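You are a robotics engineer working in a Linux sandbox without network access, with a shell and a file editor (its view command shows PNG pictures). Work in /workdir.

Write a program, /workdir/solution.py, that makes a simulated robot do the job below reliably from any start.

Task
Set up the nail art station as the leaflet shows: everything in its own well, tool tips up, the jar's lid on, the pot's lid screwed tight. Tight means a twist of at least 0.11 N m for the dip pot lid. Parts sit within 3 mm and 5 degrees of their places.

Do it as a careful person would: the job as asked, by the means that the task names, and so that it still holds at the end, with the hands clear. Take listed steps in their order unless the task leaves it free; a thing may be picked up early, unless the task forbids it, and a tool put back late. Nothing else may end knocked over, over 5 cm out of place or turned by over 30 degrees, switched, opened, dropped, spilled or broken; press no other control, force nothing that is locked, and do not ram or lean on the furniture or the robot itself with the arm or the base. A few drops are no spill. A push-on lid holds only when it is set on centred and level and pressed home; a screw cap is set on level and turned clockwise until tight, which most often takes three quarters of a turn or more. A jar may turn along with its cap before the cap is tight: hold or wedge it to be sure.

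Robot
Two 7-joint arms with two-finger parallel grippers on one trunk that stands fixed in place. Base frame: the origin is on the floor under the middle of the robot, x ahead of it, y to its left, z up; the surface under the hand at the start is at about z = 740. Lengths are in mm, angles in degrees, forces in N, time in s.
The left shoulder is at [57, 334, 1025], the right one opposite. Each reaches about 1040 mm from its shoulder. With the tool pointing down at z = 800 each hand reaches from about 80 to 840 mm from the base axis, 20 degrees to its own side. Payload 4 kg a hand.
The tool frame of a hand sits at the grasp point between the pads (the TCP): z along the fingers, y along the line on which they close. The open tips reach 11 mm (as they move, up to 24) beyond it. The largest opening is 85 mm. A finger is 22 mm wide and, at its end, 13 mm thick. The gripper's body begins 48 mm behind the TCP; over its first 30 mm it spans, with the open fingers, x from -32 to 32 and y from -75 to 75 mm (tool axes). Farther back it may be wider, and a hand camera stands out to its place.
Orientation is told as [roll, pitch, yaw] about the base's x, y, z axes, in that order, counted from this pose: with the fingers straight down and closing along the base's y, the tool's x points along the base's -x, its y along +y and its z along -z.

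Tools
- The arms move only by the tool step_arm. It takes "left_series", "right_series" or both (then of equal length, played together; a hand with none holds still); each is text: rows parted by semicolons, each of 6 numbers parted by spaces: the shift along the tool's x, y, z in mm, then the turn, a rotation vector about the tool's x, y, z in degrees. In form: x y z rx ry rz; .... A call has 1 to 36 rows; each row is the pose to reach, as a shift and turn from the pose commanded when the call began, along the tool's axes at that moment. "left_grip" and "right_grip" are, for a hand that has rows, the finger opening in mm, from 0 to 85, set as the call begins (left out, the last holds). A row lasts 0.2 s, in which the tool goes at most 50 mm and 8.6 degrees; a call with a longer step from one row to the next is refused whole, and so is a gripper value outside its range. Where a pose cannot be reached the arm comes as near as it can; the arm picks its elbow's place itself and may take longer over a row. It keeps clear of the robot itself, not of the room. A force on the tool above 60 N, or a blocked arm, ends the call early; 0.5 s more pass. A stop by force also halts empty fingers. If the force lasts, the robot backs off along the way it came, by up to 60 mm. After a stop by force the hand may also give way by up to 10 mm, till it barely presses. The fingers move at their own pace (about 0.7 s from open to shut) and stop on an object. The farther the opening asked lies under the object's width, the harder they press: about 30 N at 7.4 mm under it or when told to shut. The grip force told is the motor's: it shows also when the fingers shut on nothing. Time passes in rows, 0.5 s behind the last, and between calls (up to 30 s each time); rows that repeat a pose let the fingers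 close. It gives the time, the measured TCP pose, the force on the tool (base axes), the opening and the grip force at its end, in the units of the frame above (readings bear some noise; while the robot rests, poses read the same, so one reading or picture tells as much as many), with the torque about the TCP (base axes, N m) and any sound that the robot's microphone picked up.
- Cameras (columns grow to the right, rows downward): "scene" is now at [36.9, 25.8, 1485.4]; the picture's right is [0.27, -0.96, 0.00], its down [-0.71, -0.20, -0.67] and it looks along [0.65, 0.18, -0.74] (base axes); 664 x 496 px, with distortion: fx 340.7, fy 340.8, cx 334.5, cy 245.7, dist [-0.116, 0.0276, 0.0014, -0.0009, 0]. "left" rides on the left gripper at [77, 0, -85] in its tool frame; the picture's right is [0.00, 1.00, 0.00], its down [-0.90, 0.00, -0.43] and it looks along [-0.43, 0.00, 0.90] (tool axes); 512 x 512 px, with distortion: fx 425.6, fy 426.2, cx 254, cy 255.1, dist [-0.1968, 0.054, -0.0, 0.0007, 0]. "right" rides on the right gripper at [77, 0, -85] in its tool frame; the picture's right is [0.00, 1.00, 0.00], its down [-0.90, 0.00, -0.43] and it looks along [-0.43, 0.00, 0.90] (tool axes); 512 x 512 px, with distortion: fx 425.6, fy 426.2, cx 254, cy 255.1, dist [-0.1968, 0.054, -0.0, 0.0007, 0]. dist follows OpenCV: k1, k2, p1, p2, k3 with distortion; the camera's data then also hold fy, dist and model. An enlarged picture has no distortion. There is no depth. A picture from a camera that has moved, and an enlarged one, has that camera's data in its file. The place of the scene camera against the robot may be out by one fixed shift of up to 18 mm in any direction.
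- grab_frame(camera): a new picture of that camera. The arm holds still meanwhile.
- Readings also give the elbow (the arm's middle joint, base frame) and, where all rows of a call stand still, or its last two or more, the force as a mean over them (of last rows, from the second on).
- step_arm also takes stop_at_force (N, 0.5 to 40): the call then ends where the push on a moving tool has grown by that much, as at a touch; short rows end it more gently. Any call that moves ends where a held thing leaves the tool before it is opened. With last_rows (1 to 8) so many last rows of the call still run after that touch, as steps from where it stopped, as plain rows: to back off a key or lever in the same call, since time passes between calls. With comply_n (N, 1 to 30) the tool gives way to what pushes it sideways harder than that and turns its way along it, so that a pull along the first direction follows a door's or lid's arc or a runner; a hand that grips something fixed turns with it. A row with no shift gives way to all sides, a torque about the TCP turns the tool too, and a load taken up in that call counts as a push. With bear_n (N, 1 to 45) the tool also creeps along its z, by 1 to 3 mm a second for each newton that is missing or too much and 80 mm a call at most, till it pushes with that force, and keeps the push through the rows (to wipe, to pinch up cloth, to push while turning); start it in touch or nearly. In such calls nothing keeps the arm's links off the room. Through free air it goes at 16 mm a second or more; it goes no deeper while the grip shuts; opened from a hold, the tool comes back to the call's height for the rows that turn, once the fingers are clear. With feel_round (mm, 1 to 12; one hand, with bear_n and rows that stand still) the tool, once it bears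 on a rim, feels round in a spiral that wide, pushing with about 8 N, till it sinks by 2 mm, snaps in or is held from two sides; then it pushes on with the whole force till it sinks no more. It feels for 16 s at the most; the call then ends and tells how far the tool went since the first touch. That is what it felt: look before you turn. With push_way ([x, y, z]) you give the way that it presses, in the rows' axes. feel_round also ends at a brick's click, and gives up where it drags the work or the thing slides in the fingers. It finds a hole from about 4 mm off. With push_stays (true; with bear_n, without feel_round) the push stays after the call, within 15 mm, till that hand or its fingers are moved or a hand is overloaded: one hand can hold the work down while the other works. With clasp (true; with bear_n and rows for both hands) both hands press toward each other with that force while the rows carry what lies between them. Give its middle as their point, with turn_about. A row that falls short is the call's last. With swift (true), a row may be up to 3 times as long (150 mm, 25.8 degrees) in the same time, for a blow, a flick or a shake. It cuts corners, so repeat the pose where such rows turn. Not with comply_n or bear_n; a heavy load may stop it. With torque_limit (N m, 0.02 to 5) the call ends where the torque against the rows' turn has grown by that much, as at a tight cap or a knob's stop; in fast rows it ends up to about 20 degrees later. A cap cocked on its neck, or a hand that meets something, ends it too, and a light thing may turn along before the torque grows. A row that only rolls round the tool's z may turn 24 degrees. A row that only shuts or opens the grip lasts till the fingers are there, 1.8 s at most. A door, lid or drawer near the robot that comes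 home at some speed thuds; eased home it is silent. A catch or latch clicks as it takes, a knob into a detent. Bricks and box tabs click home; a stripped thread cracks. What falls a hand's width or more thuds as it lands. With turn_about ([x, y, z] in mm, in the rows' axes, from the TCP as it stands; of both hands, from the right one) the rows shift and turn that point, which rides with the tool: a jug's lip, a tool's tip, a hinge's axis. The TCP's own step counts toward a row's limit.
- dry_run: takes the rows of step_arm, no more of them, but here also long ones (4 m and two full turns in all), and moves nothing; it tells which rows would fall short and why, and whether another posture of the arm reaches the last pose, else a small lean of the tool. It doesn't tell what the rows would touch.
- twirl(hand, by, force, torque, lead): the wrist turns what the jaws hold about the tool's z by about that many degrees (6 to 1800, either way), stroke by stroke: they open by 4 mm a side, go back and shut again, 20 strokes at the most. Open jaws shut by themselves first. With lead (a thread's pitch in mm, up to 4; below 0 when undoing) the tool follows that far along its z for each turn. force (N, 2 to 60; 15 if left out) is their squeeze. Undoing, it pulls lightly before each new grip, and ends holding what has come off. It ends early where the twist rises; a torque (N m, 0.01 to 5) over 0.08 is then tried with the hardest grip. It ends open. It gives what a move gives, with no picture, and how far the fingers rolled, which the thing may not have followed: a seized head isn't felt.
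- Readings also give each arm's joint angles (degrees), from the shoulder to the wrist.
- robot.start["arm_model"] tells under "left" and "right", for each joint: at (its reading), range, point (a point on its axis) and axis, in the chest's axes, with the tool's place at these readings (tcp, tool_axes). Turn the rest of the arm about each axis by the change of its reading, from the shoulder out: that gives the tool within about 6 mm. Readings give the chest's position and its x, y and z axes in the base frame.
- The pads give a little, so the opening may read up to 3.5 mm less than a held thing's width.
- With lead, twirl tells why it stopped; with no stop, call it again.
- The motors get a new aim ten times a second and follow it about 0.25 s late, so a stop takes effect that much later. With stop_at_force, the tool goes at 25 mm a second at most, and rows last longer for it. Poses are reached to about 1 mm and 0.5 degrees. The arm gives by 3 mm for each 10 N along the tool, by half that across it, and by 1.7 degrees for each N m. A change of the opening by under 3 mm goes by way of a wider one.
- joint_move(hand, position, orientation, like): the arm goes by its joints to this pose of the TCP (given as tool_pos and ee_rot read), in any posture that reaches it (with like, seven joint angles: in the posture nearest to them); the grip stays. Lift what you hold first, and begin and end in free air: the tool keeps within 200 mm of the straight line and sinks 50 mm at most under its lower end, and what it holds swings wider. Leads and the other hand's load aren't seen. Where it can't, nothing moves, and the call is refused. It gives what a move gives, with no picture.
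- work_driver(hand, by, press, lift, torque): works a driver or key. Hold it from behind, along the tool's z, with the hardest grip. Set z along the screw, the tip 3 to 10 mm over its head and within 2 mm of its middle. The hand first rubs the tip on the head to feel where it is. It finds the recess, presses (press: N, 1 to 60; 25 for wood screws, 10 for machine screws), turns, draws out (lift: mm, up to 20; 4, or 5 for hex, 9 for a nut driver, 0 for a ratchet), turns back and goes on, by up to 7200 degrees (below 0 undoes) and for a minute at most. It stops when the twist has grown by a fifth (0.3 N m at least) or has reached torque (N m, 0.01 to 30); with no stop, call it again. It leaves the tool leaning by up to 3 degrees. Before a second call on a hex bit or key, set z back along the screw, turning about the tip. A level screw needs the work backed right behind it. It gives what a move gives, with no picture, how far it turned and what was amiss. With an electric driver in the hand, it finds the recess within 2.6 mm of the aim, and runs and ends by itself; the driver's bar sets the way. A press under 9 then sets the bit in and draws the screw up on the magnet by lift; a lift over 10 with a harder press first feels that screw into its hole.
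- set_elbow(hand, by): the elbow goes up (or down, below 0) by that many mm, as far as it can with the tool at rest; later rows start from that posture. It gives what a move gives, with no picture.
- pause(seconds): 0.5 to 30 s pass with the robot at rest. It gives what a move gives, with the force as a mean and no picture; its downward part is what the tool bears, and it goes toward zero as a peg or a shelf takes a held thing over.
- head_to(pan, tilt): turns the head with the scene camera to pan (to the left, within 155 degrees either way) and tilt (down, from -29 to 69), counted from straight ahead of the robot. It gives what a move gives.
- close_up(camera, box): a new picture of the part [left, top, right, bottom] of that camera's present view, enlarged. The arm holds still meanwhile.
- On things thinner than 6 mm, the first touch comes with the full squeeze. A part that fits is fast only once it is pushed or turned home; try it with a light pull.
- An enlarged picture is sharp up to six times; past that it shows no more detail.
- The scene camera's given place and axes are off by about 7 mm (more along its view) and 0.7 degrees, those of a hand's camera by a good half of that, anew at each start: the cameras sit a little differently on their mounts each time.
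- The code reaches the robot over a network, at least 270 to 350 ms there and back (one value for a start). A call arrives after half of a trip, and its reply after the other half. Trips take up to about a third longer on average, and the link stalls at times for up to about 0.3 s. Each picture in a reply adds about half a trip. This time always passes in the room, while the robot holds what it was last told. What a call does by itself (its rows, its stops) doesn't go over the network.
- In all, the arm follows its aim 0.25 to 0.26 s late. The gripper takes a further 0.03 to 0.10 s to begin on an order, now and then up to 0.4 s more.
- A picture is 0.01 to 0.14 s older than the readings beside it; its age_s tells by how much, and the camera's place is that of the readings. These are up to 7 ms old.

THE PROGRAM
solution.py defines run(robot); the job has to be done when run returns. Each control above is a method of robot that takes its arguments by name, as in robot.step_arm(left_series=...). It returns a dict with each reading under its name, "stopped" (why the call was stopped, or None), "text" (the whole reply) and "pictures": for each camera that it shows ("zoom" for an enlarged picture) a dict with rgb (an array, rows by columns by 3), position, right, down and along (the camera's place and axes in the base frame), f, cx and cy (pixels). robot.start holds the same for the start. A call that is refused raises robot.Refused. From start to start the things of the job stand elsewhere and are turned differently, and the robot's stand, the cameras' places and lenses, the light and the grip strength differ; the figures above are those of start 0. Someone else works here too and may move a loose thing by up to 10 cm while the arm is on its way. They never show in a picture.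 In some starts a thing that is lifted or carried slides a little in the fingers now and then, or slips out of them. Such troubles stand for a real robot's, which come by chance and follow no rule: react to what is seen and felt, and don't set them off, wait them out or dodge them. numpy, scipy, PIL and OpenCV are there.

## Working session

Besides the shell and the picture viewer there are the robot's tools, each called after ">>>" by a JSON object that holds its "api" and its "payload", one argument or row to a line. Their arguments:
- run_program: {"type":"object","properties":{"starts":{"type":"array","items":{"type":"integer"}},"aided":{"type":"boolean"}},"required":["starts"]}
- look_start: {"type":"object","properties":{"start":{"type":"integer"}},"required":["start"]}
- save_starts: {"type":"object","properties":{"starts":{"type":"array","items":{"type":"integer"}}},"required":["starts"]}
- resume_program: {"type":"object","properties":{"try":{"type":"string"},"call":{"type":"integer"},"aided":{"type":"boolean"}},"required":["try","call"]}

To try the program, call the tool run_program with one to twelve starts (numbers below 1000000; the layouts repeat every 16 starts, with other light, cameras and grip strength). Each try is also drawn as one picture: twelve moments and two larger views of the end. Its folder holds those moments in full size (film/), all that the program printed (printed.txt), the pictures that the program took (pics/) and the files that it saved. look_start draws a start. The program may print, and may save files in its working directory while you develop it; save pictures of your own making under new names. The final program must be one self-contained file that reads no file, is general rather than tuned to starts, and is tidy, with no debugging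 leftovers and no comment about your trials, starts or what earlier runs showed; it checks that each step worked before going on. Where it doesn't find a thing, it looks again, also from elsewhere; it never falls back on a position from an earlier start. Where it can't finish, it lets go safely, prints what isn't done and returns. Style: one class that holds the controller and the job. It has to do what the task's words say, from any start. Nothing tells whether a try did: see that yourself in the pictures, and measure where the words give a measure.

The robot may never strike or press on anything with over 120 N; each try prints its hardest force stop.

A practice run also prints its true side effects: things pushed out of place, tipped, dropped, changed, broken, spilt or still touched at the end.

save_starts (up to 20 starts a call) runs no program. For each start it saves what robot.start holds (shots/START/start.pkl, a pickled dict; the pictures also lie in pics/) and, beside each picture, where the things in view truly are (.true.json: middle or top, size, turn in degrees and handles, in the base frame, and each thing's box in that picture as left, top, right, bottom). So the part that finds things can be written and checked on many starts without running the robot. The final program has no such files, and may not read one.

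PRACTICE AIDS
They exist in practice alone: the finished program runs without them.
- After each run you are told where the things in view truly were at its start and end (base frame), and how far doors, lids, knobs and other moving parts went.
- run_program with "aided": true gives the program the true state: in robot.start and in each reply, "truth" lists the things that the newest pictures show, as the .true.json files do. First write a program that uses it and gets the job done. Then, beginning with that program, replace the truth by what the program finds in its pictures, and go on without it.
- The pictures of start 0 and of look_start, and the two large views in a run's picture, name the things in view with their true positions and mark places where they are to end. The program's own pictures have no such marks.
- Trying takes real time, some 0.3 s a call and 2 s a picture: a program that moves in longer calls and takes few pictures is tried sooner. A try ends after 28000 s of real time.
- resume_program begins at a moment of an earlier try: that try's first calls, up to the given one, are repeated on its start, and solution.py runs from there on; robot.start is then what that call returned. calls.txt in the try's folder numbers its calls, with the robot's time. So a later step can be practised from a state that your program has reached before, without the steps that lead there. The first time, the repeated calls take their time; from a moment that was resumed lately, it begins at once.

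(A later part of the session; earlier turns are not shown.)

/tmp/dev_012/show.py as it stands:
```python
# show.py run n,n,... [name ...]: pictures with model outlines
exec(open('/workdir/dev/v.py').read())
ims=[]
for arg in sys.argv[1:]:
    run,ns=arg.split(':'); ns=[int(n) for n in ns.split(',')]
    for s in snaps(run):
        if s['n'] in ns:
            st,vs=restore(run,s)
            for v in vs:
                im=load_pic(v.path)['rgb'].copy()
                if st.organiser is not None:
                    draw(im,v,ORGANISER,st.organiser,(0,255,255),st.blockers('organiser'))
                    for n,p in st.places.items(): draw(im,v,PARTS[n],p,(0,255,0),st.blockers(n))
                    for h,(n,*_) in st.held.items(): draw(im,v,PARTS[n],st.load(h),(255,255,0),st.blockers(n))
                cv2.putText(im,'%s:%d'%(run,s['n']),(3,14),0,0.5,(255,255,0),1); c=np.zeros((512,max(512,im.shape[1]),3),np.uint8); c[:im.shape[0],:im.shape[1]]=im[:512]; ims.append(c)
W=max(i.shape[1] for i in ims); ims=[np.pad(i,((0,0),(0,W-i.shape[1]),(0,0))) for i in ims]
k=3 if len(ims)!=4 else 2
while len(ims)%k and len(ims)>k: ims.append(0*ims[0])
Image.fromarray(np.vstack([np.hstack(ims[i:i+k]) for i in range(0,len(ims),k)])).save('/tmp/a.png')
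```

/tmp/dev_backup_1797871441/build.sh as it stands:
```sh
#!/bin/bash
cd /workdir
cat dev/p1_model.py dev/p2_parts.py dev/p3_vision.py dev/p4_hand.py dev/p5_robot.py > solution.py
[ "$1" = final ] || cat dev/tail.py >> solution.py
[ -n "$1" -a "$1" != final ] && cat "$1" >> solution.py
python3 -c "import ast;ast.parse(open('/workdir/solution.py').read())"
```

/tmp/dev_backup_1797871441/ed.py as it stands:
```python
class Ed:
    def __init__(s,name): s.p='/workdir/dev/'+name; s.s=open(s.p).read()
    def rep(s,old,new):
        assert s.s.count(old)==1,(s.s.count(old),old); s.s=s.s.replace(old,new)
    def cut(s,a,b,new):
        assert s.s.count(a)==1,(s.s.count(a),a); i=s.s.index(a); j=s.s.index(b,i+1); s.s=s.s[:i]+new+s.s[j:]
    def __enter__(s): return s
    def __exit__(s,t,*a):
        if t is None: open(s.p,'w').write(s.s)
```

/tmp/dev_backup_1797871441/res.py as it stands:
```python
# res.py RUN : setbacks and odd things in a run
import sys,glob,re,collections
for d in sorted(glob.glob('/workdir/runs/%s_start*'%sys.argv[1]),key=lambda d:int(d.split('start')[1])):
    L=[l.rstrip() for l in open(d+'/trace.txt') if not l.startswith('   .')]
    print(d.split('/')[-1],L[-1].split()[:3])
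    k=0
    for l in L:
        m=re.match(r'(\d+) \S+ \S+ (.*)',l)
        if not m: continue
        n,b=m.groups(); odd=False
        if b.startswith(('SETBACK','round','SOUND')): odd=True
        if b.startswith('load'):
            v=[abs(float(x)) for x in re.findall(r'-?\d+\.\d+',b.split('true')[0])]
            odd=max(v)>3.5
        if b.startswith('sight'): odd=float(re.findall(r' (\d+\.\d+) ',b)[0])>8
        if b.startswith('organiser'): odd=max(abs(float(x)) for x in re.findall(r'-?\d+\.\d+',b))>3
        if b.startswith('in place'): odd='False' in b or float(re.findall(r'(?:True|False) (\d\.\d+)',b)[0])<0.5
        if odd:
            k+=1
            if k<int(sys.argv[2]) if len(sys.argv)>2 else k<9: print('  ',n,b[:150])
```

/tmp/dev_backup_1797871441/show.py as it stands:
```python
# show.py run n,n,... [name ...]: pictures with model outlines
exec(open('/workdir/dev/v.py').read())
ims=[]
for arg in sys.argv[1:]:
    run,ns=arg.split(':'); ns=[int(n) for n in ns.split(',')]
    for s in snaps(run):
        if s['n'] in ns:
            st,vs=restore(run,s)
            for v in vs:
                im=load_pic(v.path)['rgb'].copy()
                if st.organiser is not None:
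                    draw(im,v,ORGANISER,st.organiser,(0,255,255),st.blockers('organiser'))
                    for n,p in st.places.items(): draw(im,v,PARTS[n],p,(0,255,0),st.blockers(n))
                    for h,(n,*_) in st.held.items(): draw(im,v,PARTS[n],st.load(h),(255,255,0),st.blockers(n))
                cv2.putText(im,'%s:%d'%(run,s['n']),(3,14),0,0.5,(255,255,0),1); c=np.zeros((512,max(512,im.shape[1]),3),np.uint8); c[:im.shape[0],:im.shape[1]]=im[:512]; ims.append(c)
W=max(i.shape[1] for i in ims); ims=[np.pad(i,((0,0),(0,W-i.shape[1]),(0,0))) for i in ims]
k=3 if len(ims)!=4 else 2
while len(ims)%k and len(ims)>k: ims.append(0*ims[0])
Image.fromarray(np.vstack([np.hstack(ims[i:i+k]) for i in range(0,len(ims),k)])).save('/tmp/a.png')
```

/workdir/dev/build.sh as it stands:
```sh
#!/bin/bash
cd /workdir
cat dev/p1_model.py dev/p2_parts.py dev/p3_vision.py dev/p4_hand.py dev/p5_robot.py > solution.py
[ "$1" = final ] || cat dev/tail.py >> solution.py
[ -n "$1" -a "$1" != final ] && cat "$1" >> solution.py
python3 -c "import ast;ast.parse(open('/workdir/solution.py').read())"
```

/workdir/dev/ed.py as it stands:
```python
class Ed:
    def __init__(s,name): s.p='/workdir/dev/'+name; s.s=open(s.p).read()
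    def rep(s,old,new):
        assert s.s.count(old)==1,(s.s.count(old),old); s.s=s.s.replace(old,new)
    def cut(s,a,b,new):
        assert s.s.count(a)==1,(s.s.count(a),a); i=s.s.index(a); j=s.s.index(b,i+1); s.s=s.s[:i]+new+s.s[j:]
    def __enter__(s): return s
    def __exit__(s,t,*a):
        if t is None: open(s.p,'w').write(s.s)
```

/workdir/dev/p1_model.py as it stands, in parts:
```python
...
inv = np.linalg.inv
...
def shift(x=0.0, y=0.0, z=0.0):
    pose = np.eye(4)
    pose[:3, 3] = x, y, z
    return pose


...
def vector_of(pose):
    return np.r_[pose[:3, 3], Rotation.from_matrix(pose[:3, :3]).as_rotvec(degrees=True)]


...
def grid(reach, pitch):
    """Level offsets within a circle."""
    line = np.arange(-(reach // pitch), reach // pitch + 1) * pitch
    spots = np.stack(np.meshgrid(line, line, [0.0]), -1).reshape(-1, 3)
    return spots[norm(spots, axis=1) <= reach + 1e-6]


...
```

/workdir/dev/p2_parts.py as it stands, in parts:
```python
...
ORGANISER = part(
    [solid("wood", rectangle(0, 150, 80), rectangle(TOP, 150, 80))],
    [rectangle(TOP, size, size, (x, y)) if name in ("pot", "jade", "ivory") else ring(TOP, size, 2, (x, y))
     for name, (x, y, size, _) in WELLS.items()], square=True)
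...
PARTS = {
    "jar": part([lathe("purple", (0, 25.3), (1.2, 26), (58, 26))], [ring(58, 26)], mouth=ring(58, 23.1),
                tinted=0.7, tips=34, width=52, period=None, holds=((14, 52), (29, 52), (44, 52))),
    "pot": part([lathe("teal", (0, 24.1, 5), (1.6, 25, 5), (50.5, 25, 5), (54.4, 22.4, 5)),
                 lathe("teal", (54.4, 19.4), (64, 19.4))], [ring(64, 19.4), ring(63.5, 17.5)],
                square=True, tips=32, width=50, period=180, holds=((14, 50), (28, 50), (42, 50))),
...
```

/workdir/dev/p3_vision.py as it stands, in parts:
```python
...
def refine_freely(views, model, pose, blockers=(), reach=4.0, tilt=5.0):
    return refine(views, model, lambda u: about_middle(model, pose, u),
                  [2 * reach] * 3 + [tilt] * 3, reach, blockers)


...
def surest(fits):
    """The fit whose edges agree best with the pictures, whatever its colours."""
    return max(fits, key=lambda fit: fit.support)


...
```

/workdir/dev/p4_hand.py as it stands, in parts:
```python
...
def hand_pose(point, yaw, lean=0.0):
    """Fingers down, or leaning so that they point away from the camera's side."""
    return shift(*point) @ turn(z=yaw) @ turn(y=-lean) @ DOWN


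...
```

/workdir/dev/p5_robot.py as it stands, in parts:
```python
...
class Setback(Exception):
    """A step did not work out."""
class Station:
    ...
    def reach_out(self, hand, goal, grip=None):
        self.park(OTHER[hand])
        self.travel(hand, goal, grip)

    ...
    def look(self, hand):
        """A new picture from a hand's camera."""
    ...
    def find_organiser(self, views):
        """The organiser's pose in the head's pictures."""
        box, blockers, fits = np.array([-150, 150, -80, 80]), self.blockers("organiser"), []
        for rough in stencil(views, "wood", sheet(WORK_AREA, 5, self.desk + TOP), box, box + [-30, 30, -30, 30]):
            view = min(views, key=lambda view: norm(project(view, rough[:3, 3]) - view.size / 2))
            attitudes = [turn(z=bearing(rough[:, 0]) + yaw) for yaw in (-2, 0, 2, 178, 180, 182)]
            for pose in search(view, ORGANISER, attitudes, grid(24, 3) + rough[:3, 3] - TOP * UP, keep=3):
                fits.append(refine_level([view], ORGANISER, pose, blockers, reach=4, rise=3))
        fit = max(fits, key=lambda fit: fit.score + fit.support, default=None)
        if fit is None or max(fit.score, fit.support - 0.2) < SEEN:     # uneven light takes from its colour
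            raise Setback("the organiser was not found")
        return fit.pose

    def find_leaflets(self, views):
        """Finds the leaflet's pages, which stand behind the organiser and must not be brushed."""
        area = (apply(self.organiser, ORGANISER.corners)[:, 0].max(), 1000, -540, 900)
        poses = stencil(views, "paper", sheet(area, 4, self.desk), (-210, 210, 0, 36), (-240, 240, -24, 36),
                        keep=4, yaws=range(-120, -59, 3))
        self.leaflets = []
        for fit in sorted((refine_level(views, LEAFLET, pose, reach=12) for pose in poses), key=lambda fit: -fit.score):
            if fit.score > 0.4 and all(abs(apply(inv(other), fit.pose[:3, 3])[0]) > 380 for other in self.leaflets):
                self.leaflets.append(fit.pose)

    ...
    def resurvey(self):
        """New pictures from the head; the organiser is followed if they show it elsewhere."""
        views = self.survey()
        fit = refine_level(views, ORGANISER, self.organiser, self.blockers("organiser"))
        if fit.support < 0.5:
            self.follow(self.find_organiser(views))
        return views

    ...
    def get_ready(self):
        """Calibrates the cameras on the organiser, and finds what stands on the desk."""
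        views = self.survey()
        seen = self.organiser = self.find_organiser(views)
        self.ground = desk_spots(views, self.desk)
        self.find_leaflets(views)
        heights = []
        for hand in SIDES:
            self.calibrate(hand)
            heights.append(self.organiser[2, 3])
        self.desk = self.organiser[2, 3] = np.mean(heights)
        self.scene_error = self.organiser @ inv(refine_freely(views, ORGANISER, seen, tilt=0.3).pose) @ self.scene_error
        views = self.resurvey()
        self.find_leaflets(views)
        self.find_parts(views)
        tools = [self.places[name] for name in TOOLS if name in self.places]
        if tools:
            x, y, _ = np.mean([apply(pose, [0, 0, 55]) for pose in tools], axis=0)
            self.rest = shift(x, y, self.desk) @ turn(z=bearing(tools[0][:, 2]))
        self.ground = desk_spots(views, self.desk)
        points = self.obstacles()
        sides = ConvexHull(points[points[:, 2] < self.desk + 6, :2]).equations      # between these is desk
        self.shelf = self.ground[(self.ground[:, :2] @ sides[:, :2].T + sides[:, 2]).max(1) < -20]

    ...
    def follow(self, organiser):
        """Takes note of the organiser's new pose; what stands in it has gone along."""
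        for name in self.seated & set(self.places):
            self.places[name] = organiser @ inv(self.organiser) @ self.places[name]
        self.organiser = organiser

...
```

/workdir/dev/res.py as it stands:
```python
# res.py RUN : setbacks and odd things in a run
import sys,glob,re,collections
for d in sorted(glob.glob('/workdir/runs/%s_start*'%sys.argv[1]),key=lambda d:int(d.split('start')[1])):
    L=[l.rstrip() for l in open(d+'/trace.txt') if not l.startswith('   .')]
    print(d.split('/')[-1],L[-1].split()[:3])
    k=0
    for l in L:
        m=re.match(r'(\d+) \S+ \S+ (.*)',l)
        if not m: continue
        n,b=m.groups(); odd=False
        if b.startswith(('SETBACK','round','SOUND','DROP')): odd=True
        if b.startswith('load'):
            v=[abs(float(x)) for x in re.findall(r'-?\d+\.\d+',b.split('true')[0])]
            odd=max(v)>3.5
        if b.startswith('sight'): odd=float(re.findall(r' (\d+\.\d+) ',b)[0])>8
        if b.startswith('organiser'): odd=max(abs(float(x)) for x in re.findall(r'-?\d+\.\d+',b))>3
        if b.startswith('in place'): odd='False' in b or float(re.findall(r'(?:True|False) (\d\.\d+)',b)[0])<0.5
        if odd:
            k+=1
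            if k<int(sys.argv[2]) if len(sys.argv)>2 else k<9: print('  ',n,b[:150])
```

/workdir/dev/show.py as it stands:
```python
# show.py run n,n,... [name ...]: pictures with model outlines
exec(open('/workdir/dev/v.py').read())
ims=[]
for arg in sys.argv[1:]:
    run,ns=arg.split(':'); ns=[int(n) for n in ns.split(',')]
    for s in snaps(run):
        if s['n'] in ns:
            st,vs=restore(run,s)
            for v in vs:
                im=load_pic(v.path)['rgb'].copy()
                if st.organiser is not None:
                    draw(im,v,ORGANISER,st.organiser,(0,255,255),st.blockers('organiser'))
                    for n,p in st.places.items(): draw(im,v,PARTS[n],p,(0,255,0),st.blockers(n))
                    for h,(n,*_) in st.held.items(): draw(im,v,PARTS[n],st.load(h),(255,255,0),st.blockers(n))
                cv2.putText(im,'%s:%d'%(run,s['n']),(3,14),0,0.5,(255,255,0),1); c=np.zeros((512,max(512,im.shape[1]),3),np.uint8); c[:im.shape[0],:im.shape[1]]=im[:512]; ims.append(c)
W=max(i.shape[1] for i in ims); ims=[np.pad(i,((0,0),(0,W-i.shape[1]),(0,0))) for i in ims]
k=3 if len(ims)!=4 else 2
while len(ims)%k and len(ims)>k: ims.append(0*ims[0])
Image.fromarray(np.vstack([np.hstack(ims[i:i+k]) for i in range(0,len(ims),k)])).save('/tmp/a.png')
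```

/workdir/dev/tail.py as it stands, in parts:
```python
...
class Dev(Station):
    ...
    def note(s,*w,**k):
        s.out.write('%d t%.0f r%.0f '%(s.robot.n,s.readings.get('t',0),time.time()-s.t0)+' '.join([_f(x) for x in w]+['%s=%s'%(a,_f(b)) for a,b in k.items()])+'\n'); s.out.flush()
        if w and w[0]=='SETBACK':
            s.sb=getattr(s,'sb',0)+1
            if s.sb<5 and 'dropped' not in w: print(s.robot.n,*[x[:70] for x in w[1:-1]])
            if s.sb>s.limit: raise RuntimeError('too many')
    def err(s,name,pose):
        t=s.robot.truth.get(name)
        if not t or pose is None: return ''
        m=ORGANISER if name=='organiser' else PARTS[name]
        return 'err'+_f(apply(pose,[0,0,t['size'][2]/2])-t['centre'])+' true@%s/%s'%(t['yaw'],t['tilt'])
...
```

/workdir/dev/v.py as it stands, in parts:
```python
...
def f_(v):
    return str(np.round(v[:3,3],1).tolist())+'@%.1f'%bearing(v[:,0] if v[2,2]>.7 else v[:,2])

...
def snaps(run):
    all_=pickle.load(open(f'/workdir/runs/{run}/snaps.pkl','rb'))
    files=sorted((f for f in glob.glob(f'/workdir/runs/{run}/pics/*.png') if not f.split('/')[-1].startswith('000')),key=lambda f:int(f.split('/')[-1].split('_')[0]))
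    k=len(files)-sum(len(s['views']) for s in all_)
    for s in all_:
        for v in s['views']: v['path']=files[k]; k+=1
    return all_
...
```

```bash
cd /workdir/dev; for d in ../runs/037_start*; do echo "$(basename $d): $(grep -hE ' (lean|TRUE UP) ' $d/trace.txt | cut -d' ' -f4- | sed 's/ brush//;s/ tool//;s/^lean //;s/TRUE UP [a-z]*/UP/' | tr '\n' '|')"; done; python3 res.py 037 12 | cut -c1-150;  grep -vE '^   \.' ../runs/037_start446/trace.txt | awk '$1>=395 && $1<=440' | cut -c1-170
```

```text
037_start199: UP 0.00 -5.44|forced lean flat [3.6, 0.0, -0.4]|flat 0.54 true 0|forced lean striping [2.3, -2.6, -0.6]|striping 2.36 true 3|UP 2.36 0.00|striping 0.85 true 0|forced lean marbling [1.3, -2.0, 0.5]|marbling 0.81 true 0|
037_start446: UP 0.00 -7.11|forced lean flat [-4.1, 0.8, 1.5]|flat 0.55 true 0|forced lean striping [-3.2, 2.6, 3.3]|striping 1.65 true 0|forced lean marbling [-0.4, -0.2, 2.3]|marbling 0.61 true 0|
037_start470: UP 0.00 -5.48|forced lean flat [-2.8, -1.0, 1.0]|flat 0.74 true 0|UP 0.74 -4.30|flat 0.42 true 0|forced lean striping [3.1, 0.7, -0.9]|striping 3.80 true 3|UP 3.80 0.00|striping 0.49 true 0|forced lean marbling [0.7, -3.3, 1.4]|marbling 0.57 true 0|
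037_start484: UP 0.00 -6.79|forced lean flat [0.5, 0.8, -0.2]|flat 0.61 true 0|forced lean striping [1.3, 1.2, -0.1]|striping 4.05 true 3|UP 4.05 0.00|striping 1.16 true 0|forced lean marbling [-5.4, -4.7, 2.7]|marbling 1.53 true 2|UP 1.93 0.00|marbling 2.89 true 0|UP 2.89 0.00|marbling 0.57 true 0|
037_start488: UP 0.00 -4.01|forced lean flat [-1.6, -2.2, 2.5]|flat 1.90 true 2|UP 1.90 1.02|flat 0.19 true 0|forced lean striping [3.0, -0.3, 0.0]|striping 0.14 true 0|forced lean marbling [0.8, 2.2, 0.1]|marbling 0.58 true 0|
037_start491: UP 0.00 -3.55|forced lean flat [-2.8, -2.5, 3.9]|flat 1.67 true 2|forced lean striping [1.2, -2.8, 0.4]|striping 2.97 true 3|UP 2.97 0.00|striping 0.51 true 0|forced lean marbling [2.3, -3.9, 2.2]|marbling 0.72 true 0|
037_start561: UP 0.00 -4.02|forced lean flat [0.3, 1.8, 1.1]|flat 0.63 true 0|forced lean striping [2.0, -0.1, 0.0]|striping 4.13 true 4|UP 4.13 0.00|striping 0.50 true 0|forced lean marbling [-1.4, -0.4, 0.7]|marbling 0.56 true 0|
037_start582: UP 0.00 -6.81|forced lean flat [-1.7, -0.3, 0.7]|flat 0.44 true 0|forced lean striping [-2.8, -1.4, 2.0]|striping 3.50 true 3|UP 3.50 0.00|striping 0.69 true 0|forced lean marbling [-1.4, -0.9, 1.2]|marbling 0.76 true 0|
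037_start199 ['422', 't934', 'r1403']
037_start446 ['508', 't1140', 'r1622']
   62 SETBACK pot it slipped out of the fingers @play<travel<reach_out<line_up<insert<put_away
   71 round pot [719.3, 224.8] True [745.4, 209.1, 740.9]@48.6 err[0.4, 0.1, 0.9] true@139.0/0
   76 sight pot 95.87 [795.3, 127.2, 740.0]@137.5 err[0.3, -0.8, -0.0] true@137.0/0
   76 SETBACK pot it was moved @pick<put_away
   223 load cocoa [-0.1, -0.3, 24.9] [0.3, 0.1, -0.1] err[-1.6, 0.1, -0.7] true@-136.0/1
   410 SOUND heard thud
   410 SETBACK striping brush it slipped out of the fingers @play<travel<reach_out<hand_over<put_away
   416 round striping brush [501.2, -74.5] True [595.8, -102.8, 744.6]@71.0/70.9 err[0.3, -0.3, 0.6] true@168.0/70
   492 organiser [3.8, -0.2, 0.5, 0.0, 0.0, -0.1]
037_start470 ['354', 't819', 'r1222']
037_start484 ['484', 't1115', 'r1663']
   63 SETBACK pot it slipped out of the fingers @play<travel<reach_out<line_up<insert<put_away
   71 round pot [540.9, 486.8] True [547.0, 514.3, 740.2]@10.5 err[0.0, 0.3, 0.2] true@10.0/0
   190 load cocoa [0.1, -0.0, 4.1] [0.2, 0.5, -0.0] err[-0.3, -1.2, -0.5] true@-137.0/0
   355 sight striping brush 10.62 [452.1, 348.1, 758.0]@17.3/90.0 err[-1.1, -0.1, 0.0] true@-73.0/90
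037_start488 ['402', 't887', 'r1279']
037_start491 ['456', 't1026', 'r1505']
037_start561 ['368', 't825', 'r1226']
   133 SETBACK saucer it slipped out of the fingers @play<travel<reach_out<line_up<insert<put_away
   141 round saucer [517.1, -188.9] True [520.5, -191.8, 740.8]@-0.0 err[0.5, 0.2, 0.8] true@-19.0/0
037_start582 ['419', 't921', 'r1346']
   38 sight jar 53.44 [726.9, 418.1, 740.0]@0.0 err[-0.1, -0.9, -0.0] true@133.0/0
   38 SETBACK jar it was moved @pick<put_away
   236 load ivory [0.7, 0.9, 0.6] [-0.3, 0.7, 6.2] err[1.1, -0.3, -0.3] true@-5.0/0
399 t891 r1306 choose striping brush right [150.0, 0.0, 0.0] cost=22.15 lean=-90 back=5.60 more=20 direct=True
402 t901 r1315 sight striping brush 1.18 [529.1, -83.9, 744.0]@-30.2/90.0 err[-0.4, 0.9, 0.0] true@-120.0/90
402 t901 r1315 choose striping brush right [149.8, 0.0, 0.0] cost=18.38 lean=-90 back=5.42 more=20 direct=True
405 t906 r1320 sight striping brush 0.13 [529.1, -84.0, 744.0]@-30.2/90.0 err[-0.5, 0.8, 0.0] true@-120.0/90
409 t912 r1327 closed striping brush 7.50 err[-0.1, -0.4, 0.0] true@-120.0/90
410 t912 r1334 SOUND heard thud
410 t917 r1334 SETBACK striping brush it slipped out of the fingers @play<travel<reach_out<hand_over<put_away
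416 t934 r1358 find striping brush 0.19 0.20 [645.9, -31.6, 744.0]@-125.2/90.0 err[-11.4, -48.9, -23.0] true@168.0/70
416 t934 r1361 round striping brush [501.2, -74.5] True [595.8, -102.8, 744.6]@71.0/70.9 err[0.3, -0.3, 0.6] true@168.0/70
416 t934 r1361 choose striping brush right [70.4, -4.2, -2.5] cost=32.25 lean=75 back=0.00 more=20 direct=True
418 t947 r1372 sight striping brush 0.65 [596.1, -102.4, 744.2]@71.1/70.9 err[0.5, 0.1, 0.1] true@168.0/70
418 t947 r1372 choose striping brush right [70.4, -4.2, -2.5] cost=27.98 lean=75 back=0.00 more=20 direct=True
422 t952 r1378 sight striping brush 0.53 [596.5, -102.6, 744.4]@71.2/70.9 err[0.8, 0.0, 0.4] true@168.0/70
425 t958 r1384 closed striping brush 8.50 err[0.0, 0.2, 0.4] true@167.0/70
427 t963 r1392 load striping brush [0.2, 0.1, -0.2] [-0.0, -0.0, 0.1] err[0.1, 0.3, 0.7] true@-164.0/37
434 t979 r1410 closed striping brush 8.40 err[0.1, -0.4, 0.4] true@-164.0/37
440 t992 r1430 load striping brush [-0.2, -0.3, -0.1] [0.3, -0.0, -0.0] err[0.1, 0.3, -0.4] true@124.0/0
440 t992 r1430 organiser [-0.3, -0.2, -0.1, 0.0, 0.0, -0.0]
```

```bash
cd /workdir/dev; grep -vE '^   \.' ../runs/037_start446/trace.txt | awk '$1>=478' | cut -c1-150; python3 show.py 037_start446:416,492
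```

```text
479 t1070 r1523 closed marbling tool 8.00 err[0.1, 0.1, 0.2] true@-121.0/91
481 t1077 r1534 load marbling tool [-0.3, -0.3, -1.1] [0.0, -0.3, 0.3] err[-0.2, -0.5, 0.7] true@0.0/46
486 t1090 r1547 closed marbling tool 7.60 err[-0.1, -0.2, 0.1] true@0.0/45
492 t1103 r1565 load marbling tool [-0.2, 0.0, -0.6] [0.1, 0.2, 0.0] err[-0.4, -0.5, -0.1] true@-89.0/0
492 t1103 r1565 organiser [3.8, -0.2, 0.5, 0.0, 0.0, -0.1]
496 t1114 r1578 lower marbling tool -0.30 [-0.0, 0.8]
497 t1115 r1580 forced lean marbling tool [-0.4, -0.2, 2.3]
500 t1118 r1585 organiser [-1.3, 0.5, -0.0, 0.0, 0.0, 0.1]
500 t1118 r1586 in place marbling tool True 0.51 [0.2, 0.1] 0.00 err[0.1, 0.2, 0.2] true@-89.0/0
500 t1118 r1586 lean marbling tool 0.61 true 0
508 t1140 r1610 in place pot True 0.90 [0.5, 0.2] -0.31 err[-0.0, 0.3, 0.7] true@90.0/0
508 t1140 r1611 in place jar lid True 0.87 [-0.0, -0.8] 0.00 err[0.0, 0.3, -0.4] true@127.0/0
508 t1140 r1612 in place saucer True 0.87 [0.1, -1.2] -0.32 err[0.6, -0.5, 0.5] true@-90.0/0
508 t1140 r1612 in place cocoa True 0.87 [-1.1, -1.4] 0.00 err[0.5, -0.0, 0.2] true@-135.0/0
508 t1140 r1613 in place jade True 0.91 [0.3, 0.6] 0.25 err[-0.0, -0.1, 0.1] true@180.0/0
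508 t1140 r1614 in place ivory True 0.94 [0.3, -0.6] 1.47 err[-0.1, -0.3, 0.1] true@-90.0/0
508 t1140 r1615 in place amber True 0.92 [-0.2, -0.7] 0.00 err[-0.6, 0.2, -0.1] true@92.0/0
508 t1140 r1617 in place flat brush True 0.79 [-0.4, -0.1] 0.54 err[0.1, 0.1, 0.7] true@-88.0/0
508 t1140 r1619 in place striping brush True 0.85 [-0.4, -0.2] 0.00 err[0.8, -0.1, 0.2] true@120.0/0
508 t1140 r1622 in place marbling tool True 0.82 [-0.4, -0.6] 0.00 err[-0.1, -0.3, 0.2] true@-89.0/0
```

View /tmp/a.png

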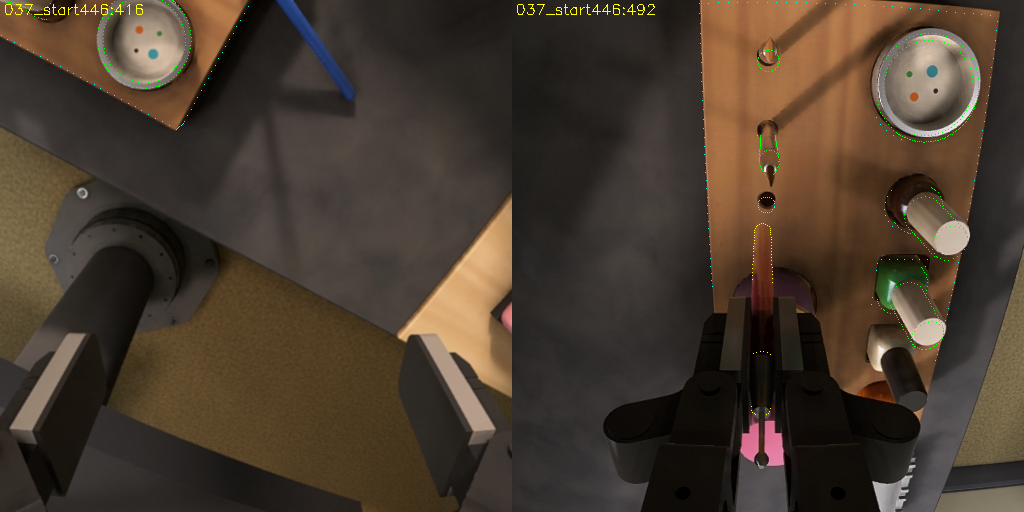

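```bash
cd /workdir/dev; grep -E ' (organiser|mount|forced|lower|in place) ' ../runs/037_start446/trace.txt | awk '$1<30 || $1>=340 && $1<480' | cut -c1-150; cat > /tmp/q.py <<'E'
exec(open('/workdir/dev/v.py').read())
for s in snaps('037_start446'):
    if 340<s['n']<505:
        st=pickle.loads(s['state']); t=s['truth']['organiser']; print(s['n'],f_(st['organiser']),t['centre'][:2],t['yaw'],end=' | ')
E
python3 /tmp/q.py
```

```text
16 t44 r57 mount left [0.9, 2.0, -6.1, 0.1, 0.2, -0.0] [598.1, 140.0, 739.9]@-89.9 err[0.1, -0.0, -0.1] true@-90.0/0
26 t67 r78 mount right [0.1, 0.6, 2.8, 0.7, 0.2, -0.1] [597.8, 140.0, 740.0]@-90.1 err[-0.2, -0.0, -0.0] true@-90.0/0
365 t825 r1217 organiser [-1.4, -0.9, 0.5, 0.0, 0.0, 0.0]
372 t837 r1234 lower flat brush 23.34 [-0.6, -0.7]
374 t841 r1239 lower flat brush 27.54 [-0.7, 1.9]
376 t847 r1250 lower flat brush -0.06 [-0.1, -1.0]
377 t848 r1253 forced lean flat brush [-4.1, 0.8, 1.5]
380 t852 r1259 organiser [1.1, 0.7, -0.5, 0.0, 0.0, -0.0]
380 t852 r1260 in place flat brush True 0.77 [0.3, 0.2] -0.03 err[0.5, 0.9, 0.4] true@-88.0/0
440 t992 r1430 organiser [-0.3, -0.2, -0.1, 0.0, 0.0, -0.0]
447 t1006 r1446 lower striping brush 0.66 [0.3, -1.0]
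448 t1007 r1448 forced lean striping brush [-3.2, 2.6, 3.3]
451 t1011 r1453 organiser [-1.6, -0.2, -0.1, 0.0, 0.0, 0.0]
451 t1011 r1454 in place striping brush True 0.77 [-0.7, -0.0] 0.00 err[0.4, 0.9, -0.3] true@120.0/0
342 [598.6, 140.3, 739.4]@-89.9 [598.0, 140.0] -90.0 | 344 [598.6, 140.3, 739.4]@-89.9 [598.0, 140.0] -90.0 | 347 [598.6, 140.3, 739.4]@-89.9 [598.0, 140.0] -90.0 | 365 [598.6, 140.3, 739.4]@-89.9 [598.0, 140.0] -90.0 | 380 [597.7, 141.7, 739.9]@-89.9 [598.0, 140.0] -90.0 | 381 [598.4, 140.6, 739.4]@-89.9 [598.0, 140.0] -90.0 | 384 [598.4, 140.6, 739.4]@-89.9 [598.0, 140.0] -90.0 | 387 [598.4, 140.6, 739.4]@-89.9 [598.0, 140.0] -90.0 | 390 [598.4, 140.6, 739.4]@-89.9 [598.0, 140.0] -90.0 | 394 [598.4, 140.6, 739.4]@-89.9 [598.0, 140.0] -90.0 | 402 [598.4, 140.6, 739.4]@-89.9 [598.0, 140.0] -90.0 | 405 [598.4, 140.6, 739.4]@-89.9 [598.0, 140.0] -90.0 | 408 [598.4, 140.6, 739.4]@-89.9 [598.0, 140.0] -90.0 | 412 [598.4, 140.6, 739.4]@-89.9 [598.0, 140.0] -90.0 | 414 [598.4, 140.6, 739.4]@-89.9 [598.0, 140.0] -90.0 | 416 [598.4, 140.6, 739.4]@-89.9 [598.0, 140.0] -90.0 | 418 [598.4, 140.6, 739.4]@-89.9 [598.0, 140.0] -90.0 | 422 [598.4, 140.6, 739.4]@-89.9 [598.0, 140.0] -90.0 | 424 [598.4, 140.6, 739.4]@-89.9 [598.0, 140.0] -90.0 | 427 [598.4, 140.6, 739.4]@-89.9 [598.0, 140.0] -90.0 | 440 [598.4, 140.6, 739.4]@-89.9 [598.0, 140.0] -90.0 | 451 [598.2, 140.9, 739.3]@-90.0 [598.0, 140.0] -90.0 | 454 [598.0, 142.5, 739.3]@-90.0 [598.0, 140.0] -90.0 | 457 [598.0, 142.5, 739.3]@-90.0 [598.0, 140.0] -90.0 | 459 [598.0, 142.5, 739.3]@-90.0 [598.0, 140.0] -90.0 | 464 [598.0, 142.5, 739.3]@-90.0 [598.0, 140.0] -90.0 | 472 [598.0, 142.5, 739.3]@-90.0 [598.0, 140.0] -90.0 | 476 [598.0, 142.5, 739.3]@-90.0 [598.0, 140.0] -90.0 | 478 [598.0, 142.5, 739.3]@-90.0 [598.0,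 140.0] -90.0 | 481 [598.0, 142.5, 739.3]@-90.0 [598.0, 140.0] -90.0 | 492 [598.0, 142.5, 739.3]@-90.0 [598.0, 140.0] -90.0 | 500 [597.7, 138.7, 739.8]@-90.0 [598.0, 140.0] -90.0 | 502 [598.2, 140.0, 739.7]@-89.9 [598.0, 140.0] -90.0 | 504 [598.2, 140.0, 739.7]@-89.9 [598.0, 140.0] -90.0 | 
```

```bash
cd /workdir/dev; python3 - <<'E'
from ed import Ed
with Ed('p5_robot.py') as e:
    e.rep('''        """The organiser's pose in the head's pictures."""
''','''        """The organiser's pose in these pictures, wherever it stands."""
''')
    e.rep('''    def find_leaflets(self, views):
''','''    def seek_organiser(self, views):
        """The organiser's pose in the head's pictures, or failing that as a free hand sees it from above."""
        with suppress(Setback):
            return self.find_organiser(views)
        for hand in (hand for hand in SIDES if hand not in self.held):
            with suppress(Setback):
                self.reach_out(hand, hand_pose([400, 110 * SIDES[hand], self.desk + 340], 180))
                return self.find_organiser([self.look(hand)])
        raise Setback("the organiser was not found")

    def find_leaflets(self, views):
''')
    e.rep('''            raise Setback("the organiser was not found")
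        return fit.pose
''','''            raise Setback("the organiser is not in view")
        return fit.pose
''')
    e.rep('self.follow(self.find_organiser(views))','self.follow(self.seek_organiser(views))')
    e.rep('seen = self.organiser = self.find_organiser(views)','seen = self.organiser = self.seek_organiser(views)')
    e.rep('''        self.scene_error = self.organiser @ inv(refine_freely(views, ORGANISER, seen, tilt=0.3).pose) @ self.scene_error
''','''        fit = refine_freely(views, ORGANISER, seen, tilt=0.3)
        if fit.support < 0.7:
            fit = surest(refine_freely(views, ORGANISER, shift(*by) @ seen, reach=8, tilt=0.3) for by in grid(36, 12))
        self.scene_error = self.organiser @ inv(fit.pose) @ self.scene_error
''')
E
cat > exp6.py <<'E'


class Blind(Dev):
    def find_organiser(s,views):
        if len(views)==3: raise Setback('blind')
        try: p=super().find_organiser(views)
        except Setback: s.note('hand did not find it'); raise
        s.note('hand found',p,s.err('organiser',p)); return p
    def work(s):
        for n,p in s.places.items(): s.note('PLACE',n,s.err(n,p))
        s.note('scene',vector_of(s.scene_error)); s.seated=set(PARTS); s.places={}
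Dev=Blind
E
./build.sh dev/exp6.py
```

```text
(no output)
```

>>> {"api": "run_program", "payload": {
  "starts": [589,446,488,199],
  "aided": true
}}

```text
start 589: the program ran to its end; ended at 102 s after 38 calls; force stops 0; side effects: none; picture: runs/038_start589/film.png
truly, at the start (base frame, mm): desk organiser middle [536.0, -87.0, 757.0], turned -92.0 degrees; amber polish bottle middle [488.0, -282.0, 778.0], turned 4.0 degrees; ivory polish bottle middle [707.0, -403.0, 778.0], turned 74.0 degrees; jade polish bottle middle [636.0, -398.0, 778.0], turned -111.0 degrees; cocoa polish bottle middle [487.0, -350.0, 778.0], turned 59.0 degrees; mixing saucer middle [679.0, -206.0, 749.0], turned 118.0 degrees; dip pot middle [662.0, 290.0, 772.0], turned 85.0 degrees; wipes jar middle [714.0, 98.0, 769.0], turned 90.0 degrees; wipes jar lid middle [730.0, -14.0, 755.0], turned 54.0 degrees; marbling tool middle [588.0, 194.0, 758.0], turned -94.0 degrees; striping brush middle [589.0, 153.0, 758.0], turned -94.0 degrees; flat brush middle [589.0, 234.0, 758.0], turned -94.0 degrees; dip pot lid middle [704.0, -102.0, 747.0], turned 113.0 degrees; brush rest middle [576.0, 194.0, 749.0], turned -94.0 degrees; teal mailer right inner wall middle [543.0, 405.0, 741.0], turned to -0.0 degrees (shut 90.0, open 0.0); teal mailer right wall top middle [543.0, 435.0, 741.0], turned to -0.0 degrees (shut 90.0, open 0.0)
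truly, at the end (base frame, mm): desk organiser middle [536.0, -87.0, 757.0], turned -92.0 degrees; amber polish bottle middle [488.0, -282.0, 778.0], turned 4.0 degrees; ivory polish bottle middle [707.0, -403.0, 778.0], turned 74.0 degrees; jade polish bottle middle [636.0, -398.0, 778.0], turned -111.0 degrees; cocoa polish bottle middle [487.0, -350.0, 778.0], turned 59.0 degrees; mixing saucer middle [679.0, -206.0, 749.0], turned 118.0 degrees; dip pot middle [662.0, 290.0, 772.0], turned 85.0 degrees; wipes jar middle [714.0, 98.0, 769.0], turned 90.0 degrees; wipes jar lid middle [730.0, -14.0, 755.0], turned 54.0 degrees; marbling tool middle [588.0, 194.0, 758.0], turned -94.0 degrees; striping brush middle [589.0, 153.0, 758.0], turned -94.0 degrees; flat brush middle [589.0, 234.0, 758.0], turned -94.0 degrees; dip pot lid middle [704.0, -102.0, 747.0], turned 113.0 degrees; wrist rest middle [483.0, -620.0, 757.0], turned -92.0 degrees; teal mailer front wall middle [464.0, 580.0, 741.0], turned to 0.0 degrees (shut 90.0, open 0.0); teal mailer right front ear middle [465.0, 474.0, 741.0], turned to -0.0 degrees (shut 90.0, open 0.0)
truly, parts that move: teal mailer right inner wall turns from 90 (shut) to 0 (open) degrees: -0 at the start, -0 to -0 on the way, -0 at the end; teal mailer right wall top turns from 90 (shut) to 0 (open) degrees: -0 at the start, -0 to -0 on the way, -0 at the end; teal mailer front wall turns from 90 (shut) to 0 (open) degrees: 0 at the start, 0 to 0 on the way, 0 at the end; teal mailer right front ear turns from 90 (shut) to 0 (open) degrees: -0 at the start, -0 to -0 on the way, -0 at the end
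The station is set up.

start 446: the program ran to its end; ended at 85 s after 34 calls; force stops 0; side effects: none; picture: runs/038_start446/film.png
truly, at the start (base frame, mm): desk organiser middle [598.0, 140.0, 757.0], turned -90.0 degrees; amber polish bottle middle [465.0, 42.0, 778.0], turned 136.0 degrees; ivory polish bottle middle [592.0, -138.0, 778.0], turned 167.0 degrees; jade polish bottle middle [600.0, -72.0, 778.0], turned -99.0 degrees; cocoa polish bottle middle [717.0, 119.0, 778.0], turned -94.0 degrees; mixing saucer middle [670.0, -68.0, 749.0], turned 28.0 degrees; dip pot middle [780.0, 201.0, 772.0], turned 153.0 degrees; wipes jar middle [673.0, 522.0, 769.0], turned 157.0 degrees; wipes jar lid middle [783.0, 329.0, 755.0], turned 115.0 degrees; marbling tool middle [546.0, 414.0, 758.0], turned -88.0 degrees; striping brush middle [551.0, 374.0, 758.0], turned -88.0 degrees; flat brush middle [544.0, 454.0, 758.0], turned -88.0 degrees; dip pot lid middle [672.0, -179.0, 747.0], turned 120.0 degrees; brush rest middle [534.0, 414.0, 749.0], turned -88.0 degrees; teal mailer right inner wall middle [593.0, 604.0, 741.0], turned to -0.0 degrees (shut 90.0, open 0.0); teal mailer right wall top middle [593.0, 635.0, 741.0], turned to -0.0 degrees (shut 90.0, open 0.0)
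truly, at the end (base frame, mm): desk organiser middle [598.0, 140.0, 757.0], turned -90.0 degrees; amber polish bottle middle [465.0, 42.0, 778.0], turned 136.0 degrees; ivory polish bottle middle [592.0, -138.0, 778.0], turned 167.0 degrees; jade polish bottle middle [600.0, -72.0, 778.0], turned -99.0 degrees; cocoa polish bottle middle [717.0, 119.0, 778.0], turned -94.0 degrees; mixing saucer middle [670.0, -68.0, 749.0], turned 28.0 degrees; dip pot middle [780.0, 201.0, 772.0], turned 153.0 degrees; wipes jar middle [673.0, 522.0, 769.0], turned 157.0 degrees; wipes jar lid middle [783.0, 329.0, 755.0], turned 115.0 degrees; marbling tool middle [546.0, 414.0, 758.0], turned -88.0 degrees; striping brush middle [551.0, 374.0, 758.0], turned -88.0 degrees; flat brush middle [544.0, 454.0, 758.0], turned -88.0 degrees; dip pot lid middle [672.0, -179.0, 747.0], turned 120.0 degrees; dust collector case middle [583.0, -670.0, 780.0], turned -90.0 degrees; wrist rest middle [533.0, -420.0, 757.0], turned -92.0 degrees; teal mailer right front ear middle [515.0, 674.0, 741.0], turned to -0.0 degrees (shut 90.0, open 0.0)
truly, parts that move: teal mailer right inner wall turns from 90 (shut) to 0 (open) degrees: -0 at the start, -0 to -0 on the way, -0 at the end; teal mailer right wall top turns from 90 (shut) to 0 (open) degrees: -0 at the start, -0 to -0 on the way, -0 at the end; teal mailer right front ear turns from 90 (shut) to 0 (open) degrees: -0 at the start, -0 to -0 on the way, -0 at the end
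11 the organiser was not found
21 the organiser was not found
33 the organiser was not found
Not done: jar, pot, jar lid, pot lid, saucer, cocoa, jade, ivory, amber, flat brush, striping brush, marbling tool.

start 488: the program ran to its end; ended at 87 s after 36 calls; force stops 0; side effects: none; picture: runs/038_start488/film.png
truly, at the start (base frame, mm): desk organiser middle [517.0, 100.0, 757.0], turned 0.0 degrees; amber polish bottle middle [383.0, -105.0, 778.0], turned 163.0 degrees; ivory polish bottle middle [567.0, -58.0, 778.0], turned 36.0 degrees; jade polish bottle middle [652.0, -161.0, 778.0], turned -123.0 degrees; cocoa polish bottle middle [505.0, -233.0, 778.0], turned 92.0 degrees; mixing saucer middle [486.0, -158.0, 749.0], turned 24.0 degrees; dip pot middle [682.0, 277.0, 772.0], turned 38.0 degrees; wipes jar middle [852.0, 305.0, 769.0], turned 9.0 degrees; wipes jar lid middle [582.0, 403.0, 755.0], turned 10.0 degrees; marbling tool middle [429.0, 305.0, 758.0], turned -85.0 degrees; striping brush middle [436.0, 266.0, 758.0], turned -85.0 degrees; flat brush middle [423.0, 345.0, 758.0], turned -85.0 degrees; dip pot lid middle [612.0, -258.0, 747.0], turned 119.0 degrees; brush rest middle [417.0, 304.0, 749.0], turned -85.0 degrees; teal mailer right inner wall middle [493.0, 504.0, 741.0], turned to -0.0 degrees (shut 90.0, open 0.0); teal mailer right wall top middle [493.0, 535.0, 741.0], turned to -0.0 degrees (shut 90.0, open 0.0)
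truly, at the end (base frame, mm): desk organiser middle [517.0, 100.0, 757.0], turned 0.0 degrees; amber polish bottle middle [383.0, -105.0, 778.0], turned 163.0 degrees; ivory polish bottle middle [567.0, -58.0, 778.0], turned 36.0 degrees; jade polish bottle middle [652.0, -161.0, 778.0], turned -123.0 degrees; cocoa polish bottle middle [505.0, -233.0, 778.0], turned 92.0 degrees; mixing saucer middle [486.0, -158.0, 749.0], turned 24.0 degrees; dip pot middle [682.0, 277.0, 772.0], turned 38.0 degrees; wipes jar middle [852.0, 305.0, 769.0], turned 9.0 degrees; wipes jar lid middle [582.0, 403.0, 755.0], turned 10.0 degrees; marbling tool middle [429.0, 305.0, 758.0], turned -85.0 degrees; striping brush middle [436.0, 266.0, 758.0], turned -85.0 degrees; flat brush middle [423.0, 345.0, 758.0], turned -85.0 degrees; dip pot lid middle [612.0, -258.0, 747.0], turned 119.0 degrees; wrist rest middle [433.0, -520.0, 757.0], turned -92.0 degrees; teal mailer right outer wall middle [493.0, 565.0, 741.0], turned to -0.0 degrees (shut 90.0, open 0.0); teal mailer right wall top middle [493.0, 535.0, 741.0], turned to -0.0 degrees (shut 90.0, open 0.0)
truly, parts that move: teal mailer right inner wall turns from 90 (shut) to 0 (open) degrees: -0 at the start, -0 to -0 on the way, -0 at the end; teal mailer right wall top turns from 90 (shut) to 0 (open) degrees: -0 at the start, -0 to -0 on the way, -0 at the end; teal mailer right outer wall turns from 90 (shut) to 0 (open) degrees: -0 at the start, -0 to -0 on the way, -0 at the end; teal mailer right front ear turns from 90 (shut) to 0 (open) degrees: -0 at the start, -0 to -0 on the way, -0 at the end
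The station is set up.

start 199: the program ran to its end; ended at 98 s after 35 calls; force stops 0; side effects: none; picture: runs/038_start199/film.png
truly, at the start (base frame, mm): desk organiser middle [439.0, 12.0, 757.0], turned -92.0 degrees; amber polish bottle middle [450.0, -282.0, 778.0], turned 170.0 degrees; ivory polish bottle middle [453.0, -194.0, 778.0], turned 138.0 degrees; jade polish bottle middle [335.0, -182.0, 778.0], turned 85.0 degrees; cocoa polish bottle middle [649.0, -160.0, 778.0], turned 26.0 degrees; mixing saucer middle [597.0, -16.0, 749.0], turned -110.0 degrees; dip pot middle [628.0, 311.0, 772.0], turned 13.0 degrees; wipes jar middle [585.0, 438.0, 769.0], turned 137.0 degrees; wipes jar lid middle [330.0, 241.0, 755.0], turned -110.0 degrees; marbling tool middle [494.0, 270.0, 758.0], turned -64.0 degrees; striping brush middle [514.0, 236.0, 758.0], turned -64.0 degrees; flat brush middle [475.0, 306.0, 758.0], turned -64.0 degrees; dip pot lid middle [350.0, -257.0, 747.0], turned -97.0 degrees; brush rest middle [483.0, 265.0, 749.0], turned -64.0 degrees; teal mailer right inner wall middle [443.0, 505.0, 741.0], turned to -0.0 degrees (shut 90.0, open 0.0); teal mailer right wall top middle [443.0, 535.0, 741.0], turned to -0.0 degrees (shut 90.0, open 0.0)
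truly, at the end (base frame, mm): desk organiser middle [439.0, 12.0, 757.0], turned -92.0 degrees; amber polish bottle middle [450.0, -282.0, 778.0], turned 170.0 degrees; ivory polish bottle middle [453.0, -194.0, 778.0], turned 138.0 degrees; jade polish bottle middle [335.0, -182.0, 778.0], turned 85.0 degrees; cocoa polish bottle middle [649.0, -160.0, 778.0], turned 26.0 degrees; mixing saucer middle [597.0, -16.0, 749.0], turned -110.0 degrees; dip pot middle [628.0, 311.0, 772.0], turned 13.0 degrees; wipes jar middle [585.0, 438.0, 769.0], turned 137.0 degrees; wipes jar lid middle [330.0, 241.0, 755.0], turned -110.0 degrees; marbling tool middle [494.0, 270.0, 758.0], turned -64.0 degrees; striping brush middle [514.0, 236.0, 758.0], turned -64.0 degrees; flat brush middle [475.0, 306.0, 758.0], turned -64.0 degrees; dip pot lid middle [350.0, -257.0, 747.0], turned -97.0 degrees; wrist rest middle [383.0, -520.0, 757.0], turned -92.0 degrees; pleated filter middle [498.0, -580.0, 750.0], turned -85.0 degrees; teal mailer right outer wall middle [443.0, 565.0, 741.0], turned to -0.0 degrees (shut 90.0, open 0.0)
truly, parts that move: teal mailer right inner wall turns from 90 (shut) to 0 (open) degrees: -0 at the start, -0 to -0 on the way, -0 at the end; teal mailer right wall top turns from 90 (shut) to 0 (open) degrees: -0 at the start, -0 to -0 on the way, -0 at the end; teal mailer right outer wall turns from 90 (shut) to 0 (open) degrees: -0 at the start, -0 to -0 on the way, -0 at the end
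The station is set up.
```

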